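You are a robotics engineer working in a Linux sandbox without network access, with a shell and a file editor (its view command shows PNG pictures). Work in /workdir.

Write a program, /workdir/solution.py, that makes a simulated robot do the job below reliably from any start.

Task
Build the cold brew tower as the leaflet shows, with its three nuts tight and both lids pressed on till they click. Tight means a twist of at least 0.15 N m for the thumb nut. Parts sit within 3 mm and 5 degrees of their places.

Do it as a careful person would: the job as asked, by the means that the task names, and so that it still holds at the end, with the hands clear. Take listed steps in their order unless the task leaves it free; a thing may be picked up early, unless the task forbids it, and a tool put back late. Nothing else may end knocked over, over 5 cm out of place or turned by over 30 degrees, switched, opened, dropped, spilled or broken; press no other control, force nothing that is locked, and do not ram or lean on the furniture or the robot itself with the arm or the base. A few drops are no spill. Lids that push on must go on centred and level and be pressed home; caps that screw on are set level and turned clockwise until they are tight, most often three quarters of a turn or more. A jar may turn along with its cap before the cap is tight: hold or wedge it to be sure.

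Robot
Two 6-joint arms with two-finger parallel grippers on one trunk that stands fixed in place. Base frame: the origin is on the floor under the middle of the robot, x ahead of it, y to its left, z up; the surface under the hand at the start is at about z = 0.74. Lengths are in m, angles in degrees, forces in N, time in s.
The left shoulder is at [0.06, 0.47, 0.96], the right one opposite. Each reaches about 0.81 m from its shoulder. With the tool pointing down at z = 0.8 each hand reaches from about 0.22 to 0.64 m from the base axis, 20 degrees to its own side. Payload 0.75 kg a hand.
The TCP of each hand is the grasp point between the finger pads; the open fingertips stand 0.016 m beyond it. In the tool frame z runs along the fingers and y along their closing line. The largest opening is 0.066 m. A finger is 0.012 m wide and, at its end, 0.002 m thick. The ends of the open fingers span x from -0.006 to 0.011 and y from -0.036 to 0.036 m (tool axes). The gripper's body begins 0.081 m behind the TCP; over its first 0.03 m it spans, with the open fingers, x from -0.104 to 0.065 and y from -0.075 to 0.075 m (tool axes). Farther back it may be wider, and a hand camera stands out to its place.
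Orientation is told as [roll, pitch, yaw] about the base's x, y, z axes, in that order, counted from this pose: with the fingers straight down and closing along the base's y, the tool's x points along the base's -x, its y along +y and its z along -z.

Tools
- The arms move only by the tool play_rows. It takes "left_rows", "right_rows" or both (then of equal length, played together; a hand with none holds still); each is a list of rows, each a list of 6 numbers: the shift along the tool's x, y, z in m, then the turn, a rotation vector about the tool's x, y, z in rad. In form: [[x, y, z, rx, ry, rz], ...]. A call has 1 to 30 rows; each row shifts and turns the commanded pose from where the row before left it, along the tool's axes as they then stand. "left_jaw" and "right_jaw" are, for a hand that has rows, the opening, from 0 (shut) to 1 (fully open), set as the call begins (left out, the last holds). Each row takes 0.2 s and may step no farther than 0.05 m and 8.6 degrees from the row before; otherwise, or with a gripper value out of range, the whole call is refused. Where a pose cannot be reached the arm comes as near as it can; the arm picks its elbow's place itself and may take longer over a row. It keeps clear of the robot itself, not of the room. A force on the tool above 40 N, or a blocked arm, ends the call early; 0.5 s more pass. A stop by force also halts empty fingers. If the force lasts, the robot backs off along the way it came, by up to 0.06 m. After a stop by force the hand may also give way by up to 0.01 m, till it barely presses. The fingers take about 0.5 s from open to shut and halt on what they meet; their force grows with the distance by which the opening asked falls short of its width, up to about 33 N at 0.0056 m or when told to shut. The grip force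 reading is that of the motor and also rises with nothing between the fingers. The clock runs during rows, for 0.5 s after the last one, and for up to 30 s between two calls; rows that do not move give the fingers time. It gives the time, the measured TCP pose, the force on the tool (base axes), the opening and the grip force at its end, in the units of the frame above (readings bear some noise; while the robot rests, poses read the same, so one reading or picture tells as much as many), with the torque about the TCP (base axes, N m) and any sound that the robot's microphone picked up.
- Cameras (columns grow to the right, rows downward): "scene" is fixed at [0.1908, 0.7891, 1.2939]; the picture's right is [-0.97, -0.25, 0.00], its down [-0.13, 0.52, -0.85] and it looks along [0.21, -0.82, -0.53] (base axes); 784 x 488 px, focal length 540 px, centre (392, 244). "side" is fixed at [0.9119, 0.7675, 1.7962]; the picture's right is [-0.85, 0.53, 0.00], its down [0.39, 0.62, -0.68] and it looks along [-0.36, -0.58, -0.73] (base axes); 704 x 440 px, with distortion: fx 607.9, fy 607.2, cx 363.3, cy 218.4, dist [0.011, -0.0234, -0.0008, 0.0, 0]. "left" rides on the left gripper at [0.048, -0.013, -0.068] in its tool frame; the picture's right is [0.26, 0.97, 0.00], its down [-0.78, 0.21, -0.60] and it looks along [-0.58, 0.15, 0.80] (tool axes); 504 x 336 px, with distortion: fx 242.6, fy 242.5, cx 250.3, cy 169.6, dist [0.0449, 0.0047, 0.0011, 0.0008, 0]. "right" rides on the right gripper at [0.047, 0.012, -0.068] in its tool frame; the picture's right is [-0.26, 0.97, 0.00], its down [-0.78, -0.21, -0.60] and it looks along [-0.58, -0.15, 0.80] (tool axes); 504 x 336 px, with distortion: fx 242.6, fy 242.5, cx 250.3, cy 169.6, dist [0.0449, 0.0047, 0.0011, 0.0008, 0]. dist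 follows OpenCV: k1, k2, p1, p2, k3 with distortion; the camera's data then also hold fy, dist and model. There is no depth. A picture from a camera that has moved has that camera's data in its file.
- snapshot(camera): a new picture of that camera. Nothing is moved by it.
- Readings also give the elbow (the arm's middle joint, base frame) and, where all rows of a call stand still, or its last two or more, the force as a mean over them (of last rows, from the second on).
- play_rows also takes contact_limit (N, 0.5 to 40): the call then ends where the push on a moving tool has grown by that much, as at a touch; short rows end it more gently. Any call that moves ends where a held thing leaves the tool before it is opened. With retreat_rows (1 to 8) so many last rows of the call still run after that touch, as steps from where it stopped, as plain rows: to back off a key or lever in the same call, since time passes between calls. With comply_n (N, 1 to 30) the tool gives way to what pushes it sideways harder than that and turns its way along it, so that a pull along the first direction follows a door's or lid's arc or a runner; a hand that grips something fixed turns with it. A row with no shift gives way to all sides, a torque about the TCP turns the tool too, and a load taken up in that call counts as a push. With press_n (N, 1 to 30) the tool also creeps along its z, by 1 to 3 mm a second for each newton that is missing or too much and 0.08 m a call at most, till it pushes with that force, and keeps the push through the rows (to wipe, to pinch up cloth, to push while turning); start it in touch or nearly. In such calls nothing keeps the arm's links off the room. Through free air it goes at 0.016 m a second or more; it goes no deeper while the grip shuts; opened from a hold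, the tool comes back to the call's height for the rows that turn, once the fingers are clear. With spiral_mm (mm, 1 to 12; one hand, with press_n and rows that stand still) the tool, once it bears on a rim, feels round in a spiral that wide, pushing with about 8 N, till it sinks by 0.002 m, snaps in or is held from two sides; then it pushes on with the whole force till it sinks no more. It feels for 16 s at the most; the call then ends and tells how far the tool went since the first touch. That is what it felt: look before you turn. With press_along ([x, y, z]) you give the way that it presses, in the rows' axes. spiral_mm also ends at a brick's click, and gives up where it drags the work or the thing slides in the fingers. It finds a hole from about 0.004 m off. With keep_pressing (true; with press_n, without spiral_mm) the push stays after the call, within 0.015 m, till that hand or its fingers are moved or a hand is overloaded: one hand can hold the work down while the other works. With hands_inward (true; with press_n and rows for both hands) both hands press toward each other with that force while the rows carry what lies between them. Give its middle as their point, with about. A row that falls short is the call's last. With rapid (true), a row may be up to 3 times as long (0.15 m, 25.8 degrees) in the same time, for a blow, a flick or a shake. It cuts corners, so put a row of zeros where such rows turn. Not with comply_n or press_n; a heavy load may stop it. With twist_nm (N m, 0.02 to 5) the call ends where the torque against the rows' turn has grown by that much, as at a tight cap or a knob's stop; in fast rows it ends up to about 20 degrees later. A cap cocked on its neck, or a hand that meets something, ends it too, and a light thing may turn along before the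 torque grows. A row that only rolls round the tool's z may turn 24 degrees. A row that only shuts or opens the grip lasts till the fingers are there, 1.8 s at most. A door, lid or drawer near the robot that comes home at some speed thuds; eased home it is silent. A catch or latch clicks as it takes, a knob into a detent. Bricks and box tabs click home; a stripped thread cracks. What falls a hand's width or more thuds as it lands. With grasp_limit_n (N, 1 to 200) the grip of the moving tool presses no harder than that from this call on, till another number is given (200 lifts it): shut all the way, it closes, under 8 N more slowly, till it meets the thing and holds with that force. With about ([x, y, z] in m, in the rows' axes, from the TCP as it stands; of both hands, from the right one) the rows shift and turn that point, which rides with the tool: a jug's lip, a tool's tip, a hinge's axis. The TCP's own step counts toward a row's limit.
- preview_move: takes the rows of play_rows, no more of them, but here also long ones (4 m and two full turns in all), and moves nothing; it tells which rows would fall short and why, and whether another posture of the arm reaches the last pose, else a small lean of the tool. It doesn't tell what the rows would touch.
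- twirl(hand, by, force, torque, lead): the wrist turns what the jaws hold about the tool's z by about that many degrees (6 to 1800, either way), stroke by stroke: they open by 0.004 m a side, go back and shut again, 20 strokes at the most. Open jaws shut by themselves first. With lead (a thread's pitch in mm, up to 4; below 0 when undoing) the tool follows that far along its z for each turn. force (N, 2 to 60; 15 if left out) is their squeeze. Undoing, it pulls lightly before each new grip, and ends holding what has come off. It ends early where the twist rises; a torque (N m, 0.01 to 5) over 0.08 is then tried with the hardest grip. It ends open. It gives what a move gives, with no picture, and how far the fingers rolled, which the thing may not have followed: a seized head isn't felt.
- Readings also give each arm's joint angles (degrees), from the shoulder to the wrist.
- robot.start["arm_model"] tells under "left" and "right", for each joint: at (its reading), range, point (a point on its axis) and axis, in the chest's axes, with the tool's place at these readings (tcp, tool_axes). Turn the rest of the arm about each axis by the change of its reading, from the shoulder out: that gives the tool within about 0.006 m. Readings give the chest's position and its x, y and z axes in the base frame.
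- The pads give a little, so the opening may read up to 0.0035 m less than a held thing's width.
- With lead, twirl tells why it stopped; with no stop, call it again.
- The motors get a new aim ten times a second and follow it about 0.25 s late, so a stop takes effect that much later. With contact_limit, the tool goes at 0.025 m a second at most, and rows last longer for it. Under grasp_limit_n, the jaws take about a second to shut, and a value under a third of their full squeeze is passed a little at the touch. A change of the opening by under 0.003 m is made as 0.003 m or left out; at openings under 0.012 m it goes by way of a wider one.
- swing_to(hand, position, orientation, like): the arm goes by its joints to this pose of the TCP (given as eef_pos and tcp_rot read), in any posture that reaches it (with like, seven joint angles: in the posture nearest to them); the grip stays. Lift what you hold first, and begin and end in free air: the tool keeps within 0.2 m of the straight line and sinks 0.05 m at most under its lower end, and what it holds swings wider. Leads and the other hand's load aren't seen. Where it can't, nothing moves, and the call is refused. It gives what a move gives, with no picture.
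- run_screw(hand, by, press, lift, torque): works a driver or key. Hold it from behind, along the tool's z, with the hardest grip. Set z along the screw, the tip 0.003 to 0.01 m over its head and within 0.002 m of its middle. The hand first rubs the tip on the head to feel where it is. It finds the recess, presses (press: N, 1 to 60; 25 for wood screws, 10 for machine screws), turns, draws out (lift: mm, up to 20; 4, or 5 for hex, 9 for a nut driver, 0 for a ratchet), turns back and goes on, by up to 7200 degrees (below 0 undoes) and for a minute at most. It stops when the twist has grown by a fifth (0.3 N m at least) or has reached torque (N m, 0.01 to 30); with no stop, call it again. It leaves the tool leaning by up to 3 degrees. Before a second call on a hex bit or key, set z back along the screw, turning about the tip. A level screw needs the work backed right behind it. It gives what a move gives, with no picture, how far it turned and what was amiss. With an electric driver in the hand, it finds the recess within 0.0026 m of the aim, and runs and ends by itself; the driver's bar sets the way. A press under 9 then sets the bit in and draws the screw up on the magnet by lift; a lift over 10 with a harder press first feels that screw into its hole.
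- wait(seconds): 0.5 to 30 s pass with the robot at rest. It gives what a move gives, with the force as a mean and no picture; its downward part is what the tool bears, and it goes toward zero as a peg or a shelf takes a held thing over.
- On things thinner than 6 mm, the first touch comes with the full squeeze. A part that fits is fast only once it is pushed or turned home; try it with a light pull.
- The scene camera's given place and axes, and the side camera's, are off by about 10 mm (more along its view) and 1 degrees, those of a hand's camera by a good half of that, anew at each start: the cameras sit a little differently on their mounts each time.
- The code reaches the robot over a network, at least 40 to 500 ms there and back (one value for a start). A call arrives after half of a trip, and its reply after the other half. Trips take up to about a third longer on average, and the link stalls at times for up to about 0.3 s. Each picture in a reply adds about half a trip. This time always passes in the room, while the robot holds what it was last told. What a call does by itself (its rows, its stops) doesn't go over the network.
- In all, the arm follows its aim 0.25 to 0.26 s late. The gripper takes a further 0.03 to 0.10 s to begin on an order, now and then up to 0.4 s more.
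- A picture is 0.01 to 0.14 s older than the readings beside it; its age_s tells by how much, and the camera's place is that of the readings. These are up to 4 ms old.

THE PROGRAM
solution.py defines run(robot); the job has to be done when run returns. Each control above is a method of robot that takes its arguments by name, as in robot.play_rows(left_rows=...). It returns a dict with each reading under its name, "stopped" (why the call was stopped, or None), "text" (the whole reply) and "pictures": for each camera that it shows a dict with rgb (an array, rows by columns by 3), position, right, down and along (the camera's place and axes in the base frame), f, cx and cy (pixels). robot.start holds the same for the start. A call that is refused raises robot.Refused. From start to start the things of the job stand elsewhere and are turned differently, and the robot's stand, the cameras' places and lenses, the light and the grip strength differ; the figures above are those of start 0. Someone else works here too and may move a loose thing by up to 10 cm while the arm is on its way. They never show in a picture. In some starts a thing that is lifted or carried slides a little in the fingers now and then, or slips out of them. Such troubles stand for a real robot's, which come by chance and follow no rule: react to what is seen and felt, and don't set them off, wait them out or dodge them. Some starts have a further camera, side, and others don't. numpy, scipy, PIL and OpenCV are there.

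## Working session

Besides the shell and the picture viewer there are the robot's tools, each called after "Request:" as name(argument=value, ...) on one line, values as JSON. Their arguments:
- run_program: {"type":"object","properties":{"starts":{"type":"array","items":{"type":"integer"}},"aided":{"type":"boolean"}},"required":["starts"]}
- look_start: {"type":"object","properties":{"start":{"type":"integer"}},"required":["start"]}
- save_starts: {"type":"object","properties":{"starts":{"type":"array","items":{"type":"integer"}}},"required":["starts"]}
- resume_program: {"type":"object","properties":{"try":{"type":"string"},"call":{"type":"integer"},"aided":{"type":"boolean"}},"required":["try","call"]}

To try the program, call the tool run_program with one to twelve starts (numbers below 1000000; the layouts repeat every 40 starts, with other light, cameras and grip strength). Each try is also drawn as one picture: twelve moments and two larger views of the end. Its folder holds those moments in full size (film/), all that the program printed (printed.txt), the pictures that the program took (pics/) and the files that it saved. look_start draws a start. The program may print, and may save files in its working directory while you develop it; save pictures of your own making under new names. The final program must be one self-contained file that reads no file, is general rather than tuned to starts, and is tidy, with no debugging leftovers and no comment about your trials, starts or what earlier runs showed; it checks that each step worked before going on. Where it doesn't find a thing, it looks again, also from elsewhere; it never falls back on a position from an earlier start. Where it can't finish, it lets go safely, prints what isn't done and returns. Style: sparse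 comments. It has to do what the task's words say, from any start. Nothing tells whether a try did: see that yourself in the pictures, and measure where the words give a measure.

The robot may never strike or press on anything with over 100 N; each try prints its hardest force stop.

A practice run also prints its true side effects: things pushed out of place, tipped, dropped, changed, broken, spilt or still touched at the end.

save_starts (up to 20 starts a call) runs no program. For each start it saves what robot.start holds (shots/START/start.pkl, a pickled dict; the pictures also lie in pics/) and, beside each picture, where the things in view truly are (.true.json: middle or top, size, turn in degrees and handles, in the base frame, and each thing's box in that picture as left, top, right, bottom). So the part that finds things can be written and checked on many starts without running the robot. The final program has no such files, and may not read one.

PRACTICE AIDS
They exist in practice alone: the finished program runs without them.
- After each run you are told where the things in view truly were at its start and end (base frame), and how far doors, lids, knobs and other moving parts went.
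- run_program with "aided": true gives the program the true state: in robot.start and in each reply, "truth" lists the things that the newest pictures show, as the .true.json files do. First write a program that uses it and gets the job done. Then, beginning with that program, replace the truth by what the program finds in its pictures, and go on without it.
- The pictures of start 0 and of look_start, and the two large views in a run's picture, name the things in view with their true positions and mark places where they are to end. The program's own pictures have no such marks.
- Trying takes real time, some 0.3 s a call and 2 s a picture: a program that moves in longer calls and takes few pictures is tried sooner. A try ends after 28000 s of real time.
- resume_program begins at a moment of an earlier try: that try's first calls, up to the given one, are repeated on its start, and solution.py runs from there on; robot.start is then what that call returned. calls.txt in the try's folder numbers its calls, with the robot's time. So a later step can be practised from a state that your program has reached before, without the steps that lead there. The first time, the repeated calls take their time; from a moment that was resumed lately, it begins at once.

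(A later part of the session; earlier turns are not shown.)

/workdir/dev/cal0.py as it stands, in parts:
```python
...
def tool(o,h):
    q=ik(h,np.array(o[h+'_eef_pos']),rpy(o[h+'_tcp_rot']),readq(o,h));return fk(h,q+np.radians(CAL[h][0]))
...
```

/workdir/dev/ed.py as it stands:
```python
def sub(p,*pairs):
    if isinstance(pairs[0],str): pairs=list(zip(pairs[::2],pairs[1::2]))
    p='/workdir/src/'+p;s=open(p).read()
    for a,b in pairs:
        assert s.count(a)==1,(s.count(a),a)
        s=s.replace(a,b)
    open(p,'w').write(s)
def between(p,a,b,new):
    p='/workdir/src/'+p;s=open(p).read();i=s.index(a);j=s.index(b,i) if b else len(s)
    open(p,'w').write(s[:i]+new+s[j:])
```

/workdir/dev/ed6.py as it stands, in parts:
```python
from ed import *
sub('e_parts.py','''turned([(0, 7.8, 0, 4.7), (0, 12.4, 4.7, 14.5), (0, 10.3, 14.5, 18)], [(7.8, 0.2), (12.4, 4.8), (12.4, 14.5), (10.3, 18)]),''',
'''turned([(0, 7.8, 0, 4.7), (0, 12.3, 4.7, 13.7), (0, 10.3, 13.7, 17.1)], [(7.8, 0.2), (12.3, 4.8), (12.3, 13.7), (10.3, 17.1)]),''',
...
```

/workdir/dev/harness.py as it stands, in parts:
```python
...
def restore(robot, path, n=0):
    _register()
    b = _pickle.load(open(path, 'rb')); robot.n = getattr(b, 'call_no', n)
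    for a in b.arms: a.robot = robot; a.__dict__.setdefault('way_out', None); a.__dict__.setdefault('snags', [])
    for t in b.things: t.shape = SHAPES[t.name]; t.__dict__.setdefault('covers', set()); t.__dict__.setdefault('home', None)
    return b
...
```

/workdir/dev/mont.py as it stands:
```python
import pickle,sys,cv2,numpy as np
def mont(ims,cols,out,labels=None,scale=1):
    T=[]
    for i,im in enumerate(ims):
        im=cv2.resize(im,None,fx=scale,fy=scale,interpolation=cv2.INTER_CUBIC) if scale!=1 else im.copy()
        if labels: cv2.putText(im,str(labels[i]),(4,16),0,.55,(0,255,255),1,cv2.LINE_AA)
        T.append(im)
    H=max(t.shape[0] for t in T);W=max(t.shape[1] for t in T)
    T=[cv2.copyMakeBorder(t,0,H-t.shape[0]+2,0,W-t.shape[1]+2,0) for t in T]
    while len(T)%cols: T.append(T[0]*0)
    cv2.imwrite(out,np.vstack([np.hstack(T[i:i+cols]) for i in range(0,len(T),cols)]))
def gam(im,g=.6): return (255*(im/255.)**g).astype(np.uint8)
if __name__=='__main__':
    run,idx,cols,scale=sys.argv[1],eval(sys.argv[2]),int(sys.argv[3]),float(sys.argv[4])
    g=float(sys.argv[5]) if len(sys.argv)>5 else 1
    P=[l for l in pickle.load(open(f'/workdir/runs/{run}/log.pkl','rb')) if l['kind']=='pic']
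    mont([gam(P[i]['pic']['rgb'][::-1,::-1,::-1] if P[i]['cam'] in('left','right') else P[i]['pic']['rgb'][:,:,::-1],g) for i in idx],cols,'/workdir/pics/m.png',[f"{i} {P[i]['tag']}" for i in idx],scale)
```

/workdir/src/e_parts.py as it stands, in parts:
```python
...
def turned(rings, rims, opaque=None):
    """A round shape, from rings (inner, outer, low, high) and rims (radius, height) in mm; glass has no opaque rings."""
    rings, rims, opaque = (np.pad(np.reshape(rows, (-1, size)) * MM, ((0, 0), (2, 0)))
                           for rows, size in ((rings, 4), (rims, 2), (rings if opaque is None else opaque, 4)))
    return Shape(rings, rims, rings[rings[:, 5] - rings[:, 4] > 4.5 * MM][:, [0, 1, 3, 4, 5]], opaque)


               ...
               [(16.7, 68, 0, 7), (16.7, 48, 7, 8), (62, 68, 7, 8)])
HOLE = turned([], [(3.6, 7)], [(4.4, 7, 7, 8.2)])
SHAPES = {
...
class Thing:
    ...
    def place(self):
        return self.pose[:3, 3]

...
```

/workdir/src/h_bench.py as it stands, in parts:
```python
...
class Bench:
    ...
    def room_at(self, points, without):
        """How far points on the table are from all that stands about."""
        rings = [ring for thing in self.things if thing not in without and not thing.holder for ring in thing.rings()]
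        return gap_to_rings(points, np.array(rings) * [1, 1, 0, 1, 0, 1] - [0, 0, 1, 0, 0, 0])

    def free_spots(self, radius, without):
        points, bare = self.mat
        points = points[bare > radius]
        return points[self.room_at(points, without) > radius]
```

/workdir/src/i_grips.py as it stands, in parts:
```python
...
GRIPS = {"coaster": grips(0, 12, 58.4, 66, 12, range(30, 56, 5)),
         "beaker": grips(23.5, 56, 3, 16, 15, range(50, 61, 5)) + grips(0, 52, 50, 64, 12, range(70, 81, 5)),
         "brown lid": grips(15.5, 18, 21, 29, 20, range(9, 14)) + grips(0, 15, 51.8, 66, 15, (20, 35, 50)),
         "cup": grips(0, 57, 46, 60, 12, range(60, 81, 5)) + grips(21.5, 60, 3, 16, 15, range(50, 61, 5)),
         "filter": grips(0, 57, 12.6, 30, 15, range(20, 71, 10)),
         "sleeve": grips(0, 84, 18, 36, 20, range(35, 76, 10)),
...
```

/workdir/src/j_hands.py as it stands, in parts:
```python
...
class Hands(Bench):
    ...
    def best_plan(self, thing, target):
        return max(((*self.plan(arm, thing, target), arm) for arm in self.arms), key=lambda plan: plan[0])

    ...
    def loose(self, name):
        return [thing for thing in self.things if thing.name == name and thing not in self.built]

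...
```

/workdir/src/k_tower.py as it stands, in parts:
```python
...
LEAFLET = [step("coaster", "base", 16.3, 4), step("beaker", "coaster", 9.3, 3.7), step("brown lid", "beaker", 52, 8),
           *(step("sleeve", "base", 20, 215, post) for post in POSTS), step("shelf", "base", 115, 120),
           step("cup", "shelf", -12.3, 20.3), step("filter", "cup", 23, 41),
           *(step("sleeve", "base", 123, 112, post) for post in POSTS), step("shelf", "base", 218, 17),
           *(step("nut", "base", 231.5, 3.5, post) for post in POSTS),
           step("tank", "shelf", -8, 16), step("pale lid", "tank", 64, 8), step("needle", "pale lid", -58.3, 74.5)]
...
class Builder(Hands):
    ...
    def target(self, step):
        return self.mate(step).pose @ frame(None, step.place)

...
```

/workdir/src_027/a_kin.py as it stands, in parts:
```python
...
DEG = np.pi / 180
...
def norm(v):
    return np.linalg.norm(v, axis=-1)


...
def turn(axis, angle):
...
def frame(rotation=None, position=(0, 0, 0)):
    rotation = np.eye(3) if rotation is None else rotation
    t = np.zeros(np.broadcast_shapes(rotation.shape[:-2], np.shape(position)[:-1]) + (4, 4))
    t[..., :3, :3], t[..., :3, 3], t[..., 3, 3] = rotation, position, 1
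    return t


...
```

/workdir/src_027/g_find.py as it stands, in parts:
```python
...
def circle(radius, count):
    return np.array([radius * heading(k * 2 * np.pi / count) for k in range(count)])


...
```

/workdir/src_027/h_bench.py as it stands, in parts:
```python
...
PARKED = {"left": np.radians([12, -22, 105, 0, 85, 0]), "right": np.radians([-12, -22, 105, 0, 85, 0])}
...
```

```bash
cat /tmp/a.txt /tmp/b.txt
```

```text
A 63 [688 tilt 4.0 yaw [-0.1] xy [1.1 0.1]
A 63 [1071 tilt 4.0 yaw [-1.  -0.2 -0.6 -1.  -0.4] xy [0.1 0.2]
A 64 [549 tilt 5.0 yaw [-2.  -1.7 -1.9 -1.5 -2. ] xy [-0.2 -0.7]
A 64 [945 tilt 5.0 yaw [-0.3] xy [-0.8 -0.7]
A 65 [939 tilt 6.0 yaw [-1.6 -1.6 -1.6 -0.6 -1.3] xy [0.7 1.5]
A 65 [1185 tilt 5.0 yaw [-1.8 -1.5 -2.  -1.3 -1.3] xy [1.1 0.9]
A 65 [1596 tilt 5.0 yaw [-0.9 -1.6 -1.5] xy [1.9 0.1]
A 67 [696 tilt 6.0 yaw [-1.5 -1.4 -2.  -0.8 -1.6] xy [-0.2  1.7]
A 67 [1266 tilt 4.0 yaw [-1.3 -1.4] xy [0.8 0.3]
A 68 [527 tilt 3.0 yaw [-0.3] xy [-0.9  0.8]
A 68 [914 tilt 5.0 yaw [-1.4] xy [-0.9  0.2]
A 69 [849 tilt 4.0 yaw [-0.8 -0.8] xy [-1.1  2.5]
A 69 [1250 tilt 4.0 yaw [-1.7] xy [-1.   2.3]
A 70 [711 tilt 36.0 yaw [1.5 1.7 1.9 2.3 1.8] xy [-2.5  1. ]
A 70 [852 tilt 38.0 yaw [1.5 0.9 1.  1.7 2. ] xy [-2.3  0.9]
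A 70 [1080 tilt 36.0 yaw [2.1 1.7 1.3] xy [-2.2  0.8]
A 70 [1159 tilt 37.0 yaw [2.2 1.9] xy [-1.8  1. ]
A 70 [1309 tilt 37.0 yaw [-1.6 -2.2 -1.2 -2.8 -2.3] xy [-2.8  1.1]
A 70 [1576 tilt 37.0 yaw [1.  1.3 1.4 1.4 2.3] xy [-2.5  1. ]
A 71 [616 tilt 5.0 yaw [0.1] xy [-0.4  0.2]
A 71 [955 tilt 4.0 yaw [0.5 0.4] xy [ 0.1 -0. ]
A 72 [610 tilt 4.0 yaw [0.1] xy [0.1 0.6]
A 72 [1012 tilt 5.0 yaw [-0.5 -0.9 -0.7  0.1] xy [-0.   0.4]
A 73 [520 tilt 5.0 yaw [-0.4  0.2] xy [0.3 1.7]
A 73 [694 tilt 5.0 yaw [0.7 1.2 0.8 1. ] xy [1.  1.8]
A 73 [842 tilt 5.0 yaw [-1.8] xy [0.5 1.9]
A 73 [1168 tilt 14.0 yaw [2.  1.3 1.8 1.6 1. ] xy [0.9 0.6]
A 74 [525 tilt 5.0 yaw [0.7] xy [0.1 0.7]
A 74 [873 tilt 5.0 yaw [-0.9] xy [0.5 1.3]
A mean [-0.25 -0.35  0.83] rms [1.27 1.29 1.14]
B 63 [688 tilt 4.0 yaw [-0.5] xy [0.9 0. ]
B 63 [1071 tilt 4.0 yaw [-0.9  0.9  0.8 -1.2 -0.7] xy [0.3 0.2]
B 64 [549 tilt 5.0 yaw [-1.2 -0.8 -1.  -0.8 -1.3] xy [-0.2 -0.7]
B 64 [945 tilt 5.0 yaw [-0.2] xy [-0.7 -0.8]
B 65 [939 tilt 6.0 yaw [-1.  -0.6 -1.6  0.  -0.3] xy [0.7 1.5]
B 65 [1185 tilt 5.0 yaw [-0.6 -0.2 -0.9 -0.3 -0.2] xy [1.1 0.9]
B 65 [1596 tilt 5.0 yaw [-0.6 -0.  -1.3] xy [2.1 0.1]
B 67 [696 tilt 6.0 yaw [-1.  -1.  -3.4 -0.4 -1.2] xy [-0.2  1.6]
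B 67 [1266 tilt 4.0 yaw [-0.2 -1.7] xy [0.8 0.3]
B 68 [527 tilt 3.0 yaw [-0.2] xy [-0.8  0.6]
B 68 [914 tilt 5.0 yaw [-1.7] xy [-0.9  0.2]
B 69 [849 tilt 4.0 yaw [-0.7 -0.4] xy [-1.   2.4]
B 69 [1250 tilt 4.0 yaw [-1.5] xy [-0.5  2.2]
B 70 [711 tilt 36.0 yaw [-0.3 -0.3  0.4  0.2  0.2] xy [-2.4  1. ]
B 70 [852 tilt 38.0 yaw [-0.1 -0.8 -0.8  0.1  0.5] xy [-2.2  0.8]
B 70 [1080 tilt 36.0 yaw [0.8 0.6 0.2] xy [-2.   0.7]
B 70 [1159 tilt 37.0 yaw [0.9 0.8] xy [-1.6  1. ]
B 70 [1309 tilt 37.0 yaw [-1.1 -1.5 -0.4 -1.4 -1. ] xy [-2.7  1. ]
B 70 [1576 tilt 37.0 yaw [-0.2 -0.1  0.1 -0.2  0.7] xy [-2.4  0.9]
B 71 [616 tilt 5.0 yaw [0.2] xy [-0.7 -0.2]
B 71 [955 tilt 4.0 yaw [-1.  -1.1] xy [ 0.2 -0. ]
B 72 [610 tilt 4.0 yaw [0.1] xy [0.1 0.5]
B 72 [1012 tilt 5.0 yaw [-0.3 -0.8 -0.7  1.1] xy [0.3 0.4]
B 73 [520 tilt 5.0 yaw [-0.5 -0.1] xy [0.  1.4]
B 73 [694 tilt 5.0 yaw [0.6 1.  0.3 0.4] xy [0.7 1.7]
B 73 [842 tilt 5.0 yaw [-0.3] xy [0.3 1.9]
B 73 [1168 tilt 14.0 yaw [ 0.7  0.5  0.9  0.6 -0. ] xy [0.8 0.7]
B 74 [525 tilt 5.0 yaw [0.4] xy [0.2 0.5]
B 74 [873 tilt 5.0 yaw [-0.8] xy [0.7 1.1]
B mean [-0.36 -0.3   0.75] rms [0.74 1.22 1.08]
```

```bash
cd /workdir/dev; export OMP_NUM_THREADS=1; S=63,64,65,67,68,69,70,71,72,73,74; (python3 y4.py C $S > /tmp/a.txt & python3 y4.py "R3.3,6.7" $S > /tmp/b.txt; wait); tail -n1 /tmp/a.txt /tmp/b.txt; cat hz.py; grep -n "gauge" ../runs/027_start63/say.txt | awk '$1 ~ /\[1(0[7-9]|1[0-4])[0-9]/' | cut -c1-80
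```

```text
==> /tmp/a.txt <==
C mean [-0.01 -0.34  0.72] rms [0.43 1.22 1.05]

==> /tmp/b.txt <==
R3.3,6.7 mean [-0.21 -0.33  0.76] rms [1.38 1.3  1.09]
from ks import *
ims=[];labs=[]
for x in sys.argv[1:]:
    r,s,call=x.split(':');b,e=at(r,s,call,'gauge')[0];V,T,O=entry(b,e)
    for k,v in enumerate(V):
        P=T[0].seen_in(v)
        for j,post in enumerate(POSTS):
            c=carry(P,post+[0,0,.008])
            if not in_sight(v,c[None]+[0,0,.001],[T[0]])[0]: continue
            px=v.project(c);S=40;size=200;kk=size/S;o=px-S/2
            im=cv2.warpAffine(np.clip(v.tones,0,255).astype(np.uint8)[...,::-1],np.array([[kk,0,-o[0]*kk],[0,kk,-o[1]*kk]]),(size,size),flags=cv2.INTER_CUBIC)
            for z,col in((.008,(0,255,0)),(0,(255,0,255))):
                for p in (v.project(carry(P,post+circle(.0038,12)+[0,0,z]))-o)*kk: cv2.circle(im,(int(p[0]*8),int(p[1]*8)),8,col,-1,cv2.LINE_AA,3)
            ims.append(np.ascontiguousarray(im[::-1,::-1]));labs.append(f'{s}:{call}.{k} h{j}')
mont(ims,7,'/workdir/pics/m.png',labs)
375:[1084 2172 2563] gauge 430/485 45/65 185/272 [1.   0.68 0.67] tower [ 0.57 -
380:[1095 2189 2586] gauge 427/488 31/46 176/251 [0.   0.74 0.66] tower [-0.44  
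384:[1106 2204 2624] gauge 426/493 4/7 104/145 [0.   0.82 0.67] tower [-1.07  0.
387:[1113 2216 2639] gauge 428/487 35/49 168/243 [0.   0.7  0.68] tower [ 0.57 -
393:[1122 2232 2664] gauge 411/481 39/61 208/309 [0.   0.71 0.65] tower [-0.31  
397:[1135 2248 2688] gauge 427/490 5/6 146/211 [1.   0.66 0.72] tower [-0.53  0.
400:[1142 2259 2701] gauge 420/479 31/40 202/286 [0.   0.72 0.69] tower [ 0.45 -
```

```bash
cd /workdir/dev; cat > e.py <<'E'
from ed import *
sub('e_parts.py','HOLE = turned([], [(3.6, 7)], [(4.4, 7, 7, 8.2)])','HOLE = turned([], [(3.6, 7), (4.6, 8)], [(4.6, 7, 7, 8)])')
E
python3 e.py; cat > mt.py <<'E'
from lib import *
ims=[];labs=[]
for f in sorted(glob.glob('/workdir/runs/02[147]_start*/cp_0.pkl'),key=lambda f:int(f.split('start')[-1].split('/')[0])%40):
    s=int(f.split('start')[-1].split('/')[0]); b=restore(types.SimpleNamespace(),f); base=b.built[0]
    for t in b.things: t.astray=False
    pts,bare=b.mat; room=b.room_at(pts,b.built)
    spots = [spot for spot in b.free_spots(0.088, b.built) if b.room_at(np.linspace(base.place, spot, 12)[2:], b.built).min() > 0.08] + [base.place]
    spot = min(spots, key=lambda spot: np.abs(spot[:2] - [0.335, -0.02]).sum())
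    i=norm(pts[:,:2]-[.335,-.02]).argmin()
    print(s%40,s,(base.place[:2]*1000).round(),'->',(spot[:2]*1000).round(),'bare',round(bare[i]*1000),'room',round(room[i]*1000))
    im=np.dstack([np.clip(bare*2500,0,255),np.clip(bare*2500,0,255),255*(room<0)]).reshape(150,104,3).astype(np.uint8)
    im=cv2.resize(im,None,fx=2,fy=2,interpolation=0)
    for p,c in ((base.place,(0,255,0)),(spot,(255,0,0))): cv2.circle(im,(int((p[0]-.18)*400),int((p[1]+.4)*400)),30,c,1)
    ims.append(np.ascontiguousarray(im.transpose(1,0,2)[::-1,::-1]));labs.append(f'{s%40}')
mont(ims,6,'/workdir/pics/m.png',labs)
E
python3 mt.py
```

```text
0 0 [478. -42.] -> [335. -20.] bare 96 room 114
2 2 [547.  17.] -> [370. -20.] bare 55 room 164
4 4 [484.  40.] -> [335. -20.] bare 90 room 134
6 6 [495.  15.] -> [335. -20.] bare 95 room 116
8 8 [535. 126.] -> [360.  65.] bare 5 room 78
9 9 [502. -12.] -> [365. -20.] bare 60 room 164
10 10 [ 427. -124.] -> [335. -85.] bare 27 room 41
12 12 [505. -13.] -> [335. -20.] bare 110 room 149
13 53 [ 479. -121.] -> [360. -60.] bare 55 room 73
14 54 [ 390. -174.] -> [ 335. -125.] bare 0 room 1
15 55 [501. -54.] -> [360. -75.] bare 65 room 49
16 56 [427. -56.] -> [335. -20.] bare 105 room 125
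17 57 [440. -30.] -> [360. -20.] bare 65 room 171
18 58 [555. -72.] -> [360. -20.] bare 65 room 120
19 59 [390.  54.] -> [335. -20.] bare 92 room 120
20 60 [572.  -6.] -> [360. -20.] bare 65 room 156
21 61 [453. -83.] -> [335. -60.] bare 105 room 53
22 62 [475. -69.] -> [335. -20.] bare 100 room 107
23 63 [427. -21.] -> [335. -20.] bare 105 room 110
24 64 [482.  26.] -> [335. -20.] bare 90 room 120
25 65 [508.  30.] -> [360. -20.] bare 65 room 138
26 66 [ 472. -115.] -> [360. -75.] bare 35 room 69
27 67 [440. -17.] -> [335. -20.] bare 110 room 151
28 68 [465. -58.] -> [335. -20.] bare 115 room 134
29 69 [491.  13.] -> [335. -20.] bare 115 room 97
30 70 [486. -17.] -> [370. -20.] bare 55 room 161
31 71 [443.  35.] -> [335. -15.] bare 85 room 107
32 72 [513. -33.] -> [335. -20.] bare 115 room 155
33 73 [510. -21.] -> [335. -20.] bare 101 room 150
34 74 [559.  37.] -> [360.   0.] bare 65 room 88
```

View /workdir/pics/m.png

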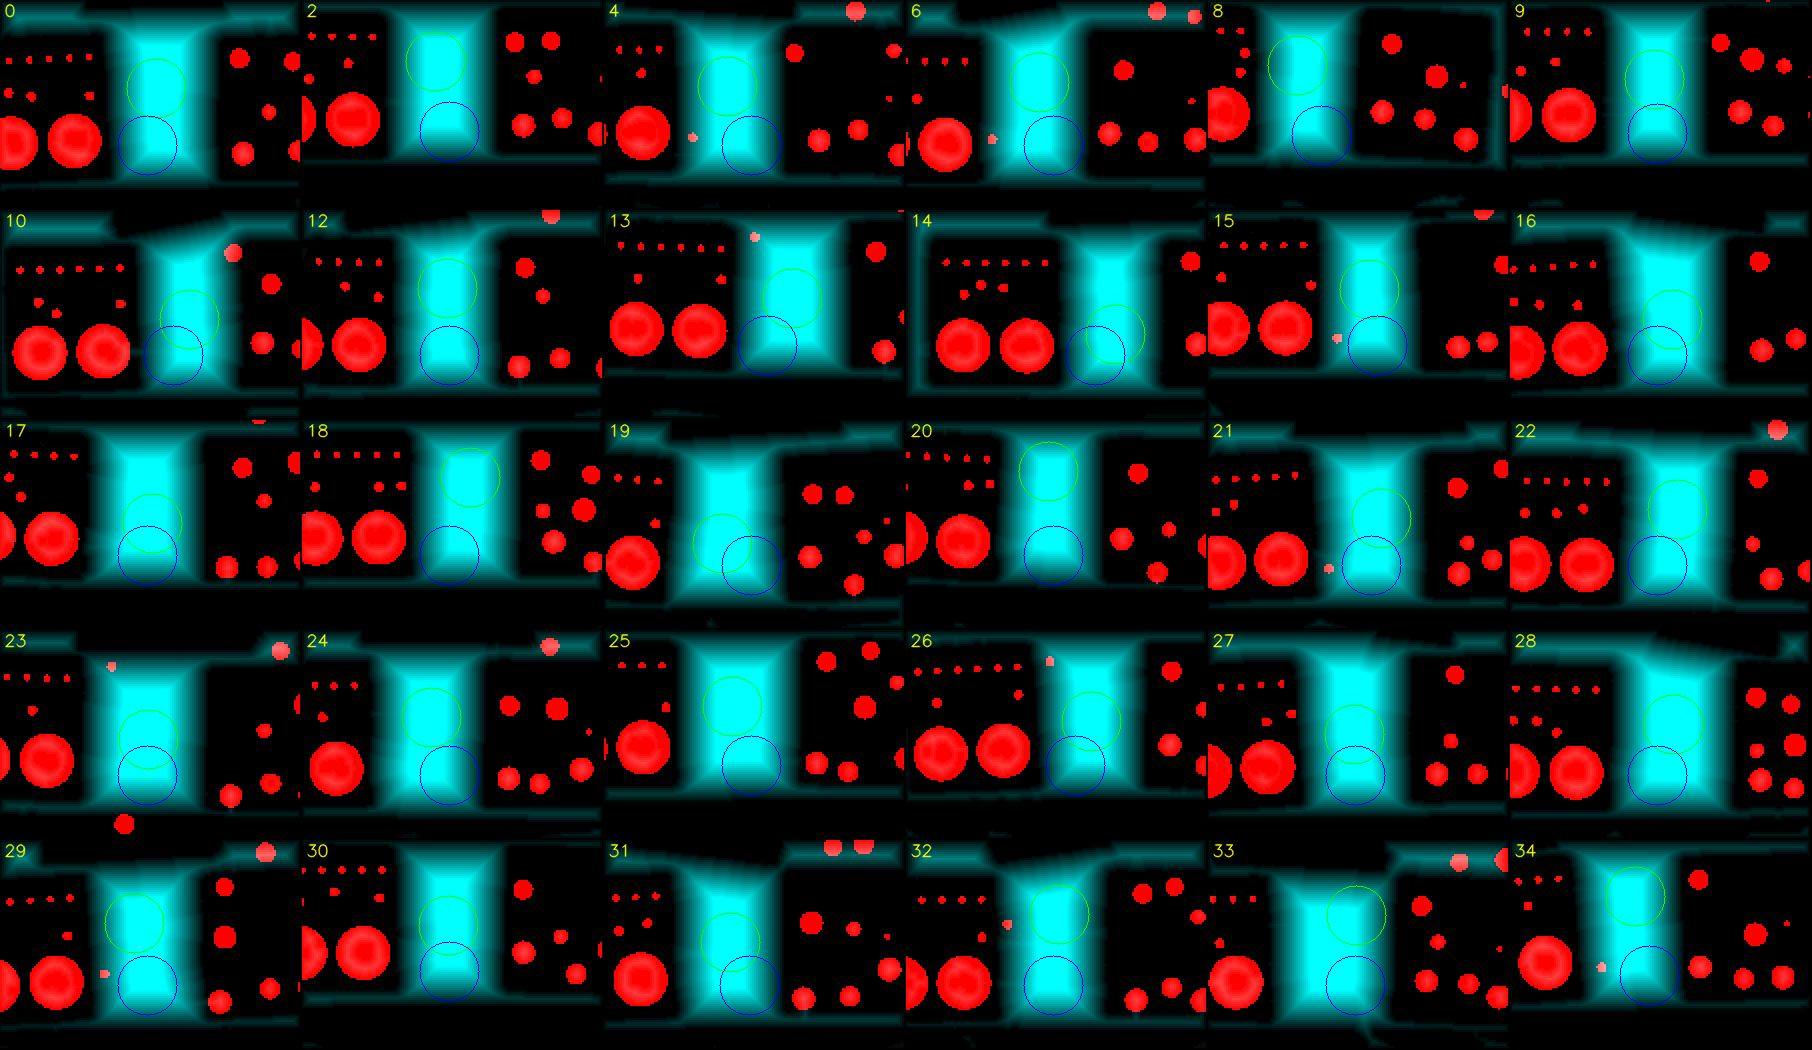

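```bash
cd /workdir; ls runs/027_start70/film | head -20; ls shots | head -50 | tr '\n' ' '; python3 - <<'E'
import cv2,glob
f=sorted(glob.glob('/workdir/runs/027_start70/film/*'))
print(f[:3]); im=cv2.imread(f[4]); print(im.shape); cv2.imwrite('/workdir/pics/m.png',im)
E
```

```text
00_0s.png
01_81s.png
02_139s.png
03_338s.png
04_527s.png
05_897s.png
06_1106s.png
07_1513s.png
08_1867s.png
09_2545s.png
10_2972s.png
11_3410s.png
0 1 10 11 12 13 14 15 16 17 18 19 2 20 21 22 23 24 25 26 27 28 29 3 30 31 32 33 34 35 36 37 38 39 4 5 6 7 8 9 ['/workdir/runs/027_start70/film/00_0s.png', '/workdir/runs/027_start70/film/01_81s.png', '/workdir/runs/027_start70/film/02_139s.png']
(400, 640, 3)
```

View /workdir/pics/m.png

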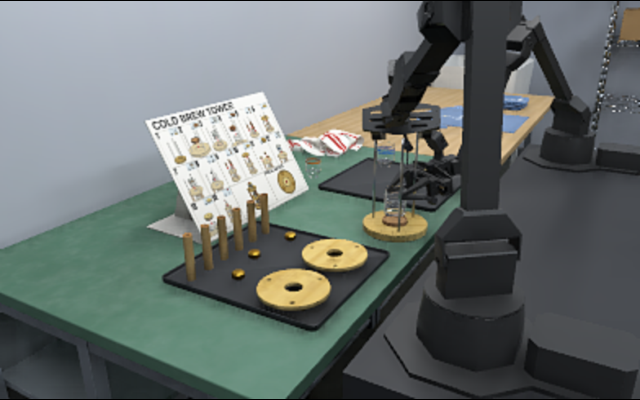

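```bash
cd /workdir/dev; cat > pl.py <<'E'
# pl.py part steps: marks per grip family and tilt over the stored layouts
from lib import *
def layouts():
    return sorted(glob.glob('/workdir/runs/02[147]_start*/cp_0.pkl'),key=lambda f:int(f.split('start')[-1].split('/')[0])%40)
def prepared(f,n,yaw=0):
    b=restore(types.SimpleNamespace(),f); base=b.built[0]
    for t in b.things: t.astray=False
    for a in b.arms: a.reading=PARKED[a.hand]-a.offset
    spots = [spot for spot in b.free_spots(0.088, b.built) if b.room_at(np.linspace(base.place, spot, 12)[2:], b.built).min() > 0.08] + [base.place]
    spot = min(spots, key=lambda spot: np.abs(spot[:2] - [0.335, -0.02]).sum()); base.seat=frame(turn(2,yaw*DEG),spot)
    for st in LEAFLET[:n]:
        t=min(b.loose(st.name),key=lambda t:norm(t.place-spot));t.seat=b.target(st);b.built.append(t)
    return b
if __name__=='__main__':
    n=int(sys.argv[1]); name=LEAFLET[n].name; G=eval(sys.argv[2]) if len(sys.argv)>2 else None
    for f in layouts():
        s=int(f.split('start')[-1].split('/')[0]); b=prepared(f,n); tg=b.target(LEAFLET[n]); out=[]
        t=min(b.loose(name),key=lambda t:norm(t.place-tg[:3,3]))
        for g in G or [GRIPS[name]]:
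            GRIPS[name]=g; m,grip,way,arm=b.best_plan(t,tg)
            out.append(f'{arm.hand[0]} {m:.2f} t{np.degrees(np.arccos(-way.tool[2,2])):2.0f} h{grip.height*1000:.0f}' if grip else '      -       ')
        print(f'{s%40:2d}',(b.built[0].place[:2]*1000).round(),(t.place[:2]*1000).round(),' | '.join(out),flush=True)
E
export OMP_NUM_THREADS=1; G="[grips(42,4,52,66,200,[t]) for t in (5,15,22,28,35)]"; (python3 pl.py 6 "$G" > /tmp/a.txt & python3 pl.py 12 "$G" > /tmp/b.txt; wait); cat /tmp/a.txt /tmp/b.txt
```

```text
 0 [335. -20.] [345. 161.] l 1.23 t 5 h4 | l 0.15 t15 h4 | l 0.01 t22 h4 | l 0.02 t28 h4 | l 0.78 t35 h4
 2 [370. -20.] [398. 220.] l 0.73 t 5 h4 | l 0.15 t15 h4 | l 0.01 t22 h4 | l 0.02 t28 h4 | l 0.78 t35 h4
 4 [335. -20.] [366. 250.] l 1.25 t 5 h4 | l 0.15 t15 h4 | l 0.01 t22 h4 | l 0.02 t28 h4 | l 0.78 t35 h4
 6 [335. -20.] [336. 249.] l 1.24 t 5 h4 | l 0.15 t15 h4 | l 0.01 t22 h4 | l 0.02 t28 h4 | l 0.78 t35 h4
 8 [360.  65.] [412. 311.] l 1.27 t 5 h4 | l 0.15 t15 h4 | l 0.01 t22 h4 | l 0.02 t28 h4 | l 0.78 t35 h4
 9 [365. -20.] [409. 200.] l 0.90 t 5 h4 | l 0.15 t15 h4 | l 0.01 t22 h4 | l 0.02 t28 h4 | l 0.78 t35 h4
10 [335. -85.] [344.  89.] r 0.25 t 5 h4 | r 0.15 t15 h4 | r 0.01 t22 h4 | r 0.02 t28 h4 | r 0.78 t35 h4
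12 [335. -20.] [360. 204.] l 1.24 t 5 h4 | l 0.15 t15 h4 | l 0.01 t22 h4 | l 0.02 t28 h4 | l 0.78 t35 h4
13 [360. -60.] [395. 108.]       -        | l 0.04 t15 h4 | l 0.01 t22 h4 | l 0.02 t28 h4 | l 0.78 t35 h4
14 [ 335. -125.] [358.  46.] r 0.90 t 5 h4 | r 0.15 t15 h4 | r 0.01 t22 h4 | r 0.02 t28 h4 | r 0.78 t35 h4
15 [360. -75.] [402. 153.]       -        |       -        | l 0.01 t22 h4 | l 0.02 t28 h4 | l 0.75 t35 h4
16 [335. -20.] [351. 173.] l 1.24 t 5 h4 | l 0.15 t15 h4 | l 0.01 t22 h4 | l 0.02 t28 h4 | l 0.78 t35 h4
17 [360. -20.] [401. 218.] l 1.07 t 5 h4 | l 0.15 t15 h4 | l 0.01 t22 h4 | l 0.02 t28 h4 | l 0.78 t35 h4
18 [360. -20.] [403. 155.] l 1.04 t 5 h4 | l 0.15 t15 h4 | l 0.01 t22 h4 | l 0.02 t28 h4 | l 0.78 t35 h4
19 [335. -20.] [341. 276.] l 1.24 t 5 h4 | l 0.15 t15 h4 | l 0.01 t22 h4 | l 0.02 t28 h4 | l 0.78 t35 h4
20 [360. -20.] [393. 204.] l 1.01 t 5 h4 | l 0.15 t15 h4 | l 0.01 t22 h4 | l 0.02 t28 h4 | l 0.78 t35 h4
21 [335. -60.] [349. 164.] l 0.01 t 5 h4 | l 0.14 t15 h4 | l 0.01 t22 h4 | l 0.02 t28 h4 | l 0.78 t35 h4
22 [335. -20.] [335. 155.] l 1.24 t 5 h4 | l 0.15 t15 h4 | l 0.01 t22 h4 | l 0.02 t28 h4 | l 0.78 t35 h4
23 [335. -20.] [370. 230.] l 1.24 t 5 h4 | l 0.15 t15 h4 | l 0.01 t22 h4 | l 0.02 t28 h4 | l 0.78 t35 h4
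24 [335. -20.] [352. 262.] l 1.24 t 5 h4 | l 0.15 t15 h4 | l 0.01 t22 h4 | l 0.02 t28 h4 | l 0.78 t35 h4
25 [360. -20.] [403. 248.] l 1.07 t 5 h4 | l 0.15 t15 h4 | l 0.01 t22 h4 | l 0.02 t28 h4 | l 0.78 t35 h4
26 [360. -75.] [396. 103.]       -        |       -        | r 0.01 t22 h4 | l 0.02 t28 h4 | l 0.75 t35 h4
27 [335. -20.] [354. 198.] l 1.24 t 5 h4 | l 0.15 t15 h4 | l 0.01 t22 h4 | l 0.02 t28 h4 | l 0.78 t35 h4
28 [335. -20.] [341. 182.] l 1.24 t 5 h4 | l 0.15 t15 h4 | l 0.01 t22 h4 | l 0.02 t28 h4 | l 0.78 t35 h4
29 [335. -20.] [342. 207.] l 1.24 t 5 h4 | l 0.15 t15 h4 | l 0.01 t22 h4 | l 0.02 t28 h4 | l 0.78 t35 h4
30 [370. -20.] [415. 194.] l 0.68 t 5 h4 | l 0.15 t15 h4 | l 0.01 t22 h4 | l 0.02 t28 h4 | l 0.78 t35 h4
31 [335. -15.] [348. 256.] l 1.25 t 5 h4 | l 0.15 t15 h4 | l 0.01 t22 h4 | l 0.02 t28 h4 | l 0.78 t35 h4
32 [335. -20.] [341. 203.] l 1.24 t 5 h4 | l 0.15 t15 h4 | l 0.01 t22 h4 | l 0.02 t28 h4 | l 0.78 t35 h4
33 [335. -20.] [342. 277.] l 1.24 t 5 h4 | l 0.15 t15 h4 | l 0.01 t22 h4 | l 0.02 t28 h4 | l 0.78 t35 h4
34 [360.   0.] [391. 258.] l 1.25 t 5 h4 | l 0.15 t15 h4 | l 0.01 t22 h4 | l 0.02 t28 h4 | l 0.78 t35 h4
 0 [335. -20.] [338. 320.] l 1.34 t 5 h4 | l 1.33 t15 h4 | l 1.32 t22 h4 | l 1.31 t28 h4 | l 1.30 t35 h4
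 2 [370. -20.] [400. 379.] l 1.30 t 5 h4 | l 1.31 t15 h4 | l 1.30 t22 h4 | l 1.29 t28 h4 | l 1.28 t35 h4
 4 [335. -20.] [362. 408.] l 1.35 t 5 h4 | l 1.34 t15 h4 | l 1.33 t22 h4 | l 1.32 t28 h4 | l 1.31 t35 h4
 6 [335. -20.] [339. 406.] l 1.35 t 5 h4 | l 1.34 t15 h4 | l 1.33 t22 h4 | l 1.33 t28 h4 | l 1.31 t35 h4
 8 [360.  65.] [412. 469.] l 1.35 t 5 h4 | l 1.34 t15 h4 | l 1.33 t22 h4 | l 1.32 t28 h4 | l 1.31 t35 h4
 9 [365. -20.] [408. 358.] l 1.31 t 5 h4 | l 1.34 t15 h4 | l 1.34 t22 h4 | l 1.33 t28 h4 | l 1.32 t35 h4
10 [335. -85.] [340. 247.]       -        |       -        |       -        |       -        |       -       
12 [335. -20.] [361. 363.] l 1.35 t 5 h4 | l 1.34 t15 h4 | l 1.33 t22 h4 | l 1.33 t28 h4 | l 1.32 t35 h4
13 [360. -60.] [400. 266.]       -        | l 1.05 t15 h4 | l 1.34 t22 h4 | l 1.33 t28 h4 | l 1.32 t35 h4
14 [ 335. -125.] [358. 204.]       -        |       -        |       -        | l 0.84 t28 h4 | l 1.31 t35 h4
15 [360. -75.] [401. 311.]       -        | l 0.05 t15 h4 | l 1.31 t22 h4 | l 1.33 t28 h4 | l 1.33 t35 h4
16 [335. -20.] [342. 328.] l 1.35 t 5 h4 | l 1.34 t15 h4 | l 1.34 t22 h4 | l 1.33 t28 h4 | l 1.32 t35 h4
17 [360. -20.] [408. 376.] l 1.32 t 5 h4 | l 1.32 t15 h4 | l 1.31 t22 h4 | l 1.30 t28 h4 | l 1.30 t35 h4
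18 [360. -20.] [402. 313.] l 1.31 t 5 h4 | l 1.34 t15 h4 | l 1.34 t22 h4 | l 1.33 t28 h4 | l 1.33 t35 h4
19 [335. -20.] [354. 434.] l 1.34 t 5 h4 | l 1.34 t15 h4 | l 1.33 t22 h4 | l 1.33 t28 h4 | l 1.30 t35 h4
20 [360. -20.] [403. 362.] l 1.32 t 5 h4 | l 1.34 t15 h4 | l 1.33 t22 h4 | l 1.33 t28 h4 | l 1.32 t35 h4
21 [335. -60.] [340. 320.] l 0.07 t 5 h4 | l 1.32 t15 h4 | l 1.34 t22 h4 | l 1.33 t28 h4 | l 1.32 t35 h4
22 [335. -20.] [338. 313.] l 1.35 t 5 h4 | l 1.34 t15 h4 | l 1.33 t22 h4 | l 1.33 t28 h4 | l 1.32 t35 h4
23 [335. -20.] [373. 388.] l 1.35 t 5 h4 | l 1.34 t15 h4 | l 1.33 t22 h4 | l 1.32 t28 h4 | l 1.32 t35 h4
24 [335. -20.] [351. 419.] l 1.35 t 5 h4 | l 1.34 t15 h4 | l 1.33 t22 h4 | l 1.32 t28 h4 | l 1.31 t35 h4
25 [360. -20.] [401. 407.] l 1.31 t 5 h4 | l 1.30 t15 h4 | l 1.29 t22 h4 | l 1.28 t28 h4 | l 1.27 t35 h4
26 [360. -75.] [388. 261.]       -        |       -        | l 1.31 t22 h4 | l 1.33 t28 h4 | l 1.32 t35 h4
27 [335. -20.] [344. 355.] l 1.35 t 5 h4 | l 1.34 t15 h4 | l 1.33 t22 h4 | l 1.32 t28 h4 | l 1.31 t35 h4
28 [335. -20.] [344. 341.] l 1.35 t 5 h4 | l 1.34 t15 h4 | l 1.33 t22 h4 | l 1.32 t28 h4 | l 1.31 t35 h4
29 [335. -20.] [333. 365.] l 1.35 t 5 h4 | l 1.33 t15 h4 | l 1.32 t22 h4 | l 1.32 t28 h4 | l 1.31 t35 h4
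30 [370. -20.] [415. 352.] l 1.19 t 5 h4 | l 1.34 t15 h4 | l 1.34 t22 h4 | l 1.33 t28 h4 | l 1.33 t35 h4
31 [335. -15.] [342. 414.] l 1.34 t 5 h4 | l 1.33 t15 h4 | l 1.32 t22 h4 | l 1.31 t28 h4 | l 1.30 t35 h4
32 [335. -20.] [339. 360.] l 1.35 t 5 h4 | l 1.34 t15 h4 | l 1.33 t22 h4 | l 1.33 t28 h4 | l 1.32 t35 h4
33 [335. -20.] [339. 436.] l 1.33 t 5 h4 | l 1.32 t15 h4 | l 1.30 t22 h4 | l 1.30 t28 h4 | l 1.28 t35 h4
34 [360.   0.] [379. 416.] l 1.35 t 5 h4 | l 1.33 t15 h4 | l 1.32 t22 h4 | l 1.31 t28 h4 | l 1.31 t35 h4
```

```bash
cd /workdir; wc -l src/*.py; ls dev; ls runs | tail -5; cat dev/mk.sh dev/full.py dev/noscrew.py
```

```text
   188 src/a_kin.py
   173 src/b_space.py
   197 src/c_arm.py
   285 src/d_view.py
    97 src/e_parts.py
   206 src/f_fit.py
   129 src/g_find.py
   170 src/h_bench.py
    78 src/i_grips.py
   315 src/j_hands.py
   587 src/k_tower.py
  2425 total
a1.py
a2.py
a3.py
a4.py
a5.py
a6.py
a7.py
b1.pkl
b11.pkl
b14.pkl
b17.pkl
b20.pkl
b26.pkl
b3.pkl
b31.pkl
b5.pkl
b7.pkl
base.py
c1.pkl
c1.py
c2.py
c3.py
c4.py
c5.py
cal0.py
chk1.py
co.py
co2.py
co3.py
d0.py
d1.py
d2.py
d3.py
d4.py
design.py
dry.py
e.py
e1.py
e2.py
ed.py
ed1.py
ed2.py
ed3.py
ed4.py
ed5.py
ed6.py
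ex2.py
ex3.py
ex4.py
fake0.py
fake1.py
fake2.py
fake3.py
fr1.py
fr2.py
full.py
g1.py
g2.py
g3.py
g4.sh
ga.pkl
ga.py
gb.py
h1.py
h2.py
h3.py
h4.py
h5.py
h6.py
harness.py
hz.py
kin.py
ks.py
kv.py
lg.sh
lib.py
m1.py
mem.sh
mk.sh
mont.py
mt.py
n1.py
noscrew.py
p1.py
p2.py
pl.py
plot.py
pre.py
prep.py
q.py
r1.py
r2.py
rg.py
rt.py
s1.py
seq.py
sfm0.py
sfm1.py
sfm2.py
sfm2_005_start0.pkl
sfm3.py
sfm3_005_start0.pkl
sfm4.py
sfm4_005_start0.pkl
sfm5.py
sh.py
sl.py
slips.py
t.py
t_cal.py
tm.py
tr.py
v1.py
v2.py
v3.py
v4.py
v5.py
v6.py
v7.py
w1.py
wq.py
wr.py
wv.py
x1.py
x2.py
x3.py
x4.py
x5.py
x6.py
y1.py
y2.py
y3.py
y4.py
yw.py
027_start71
027_start72
027_start73
027_start74
028_start74
#!/bin/sh
cd /workdir; (cat src/*.py dev/harness.py; for f in "$@"; do cat dev/$f; done) > solution.py; python3 -m py_compile solution.py
run = harnessed(run)
Builder.screw = lambda self, step: None
MAX_TROUBLE, MAX_REAL = 8, 4200
```

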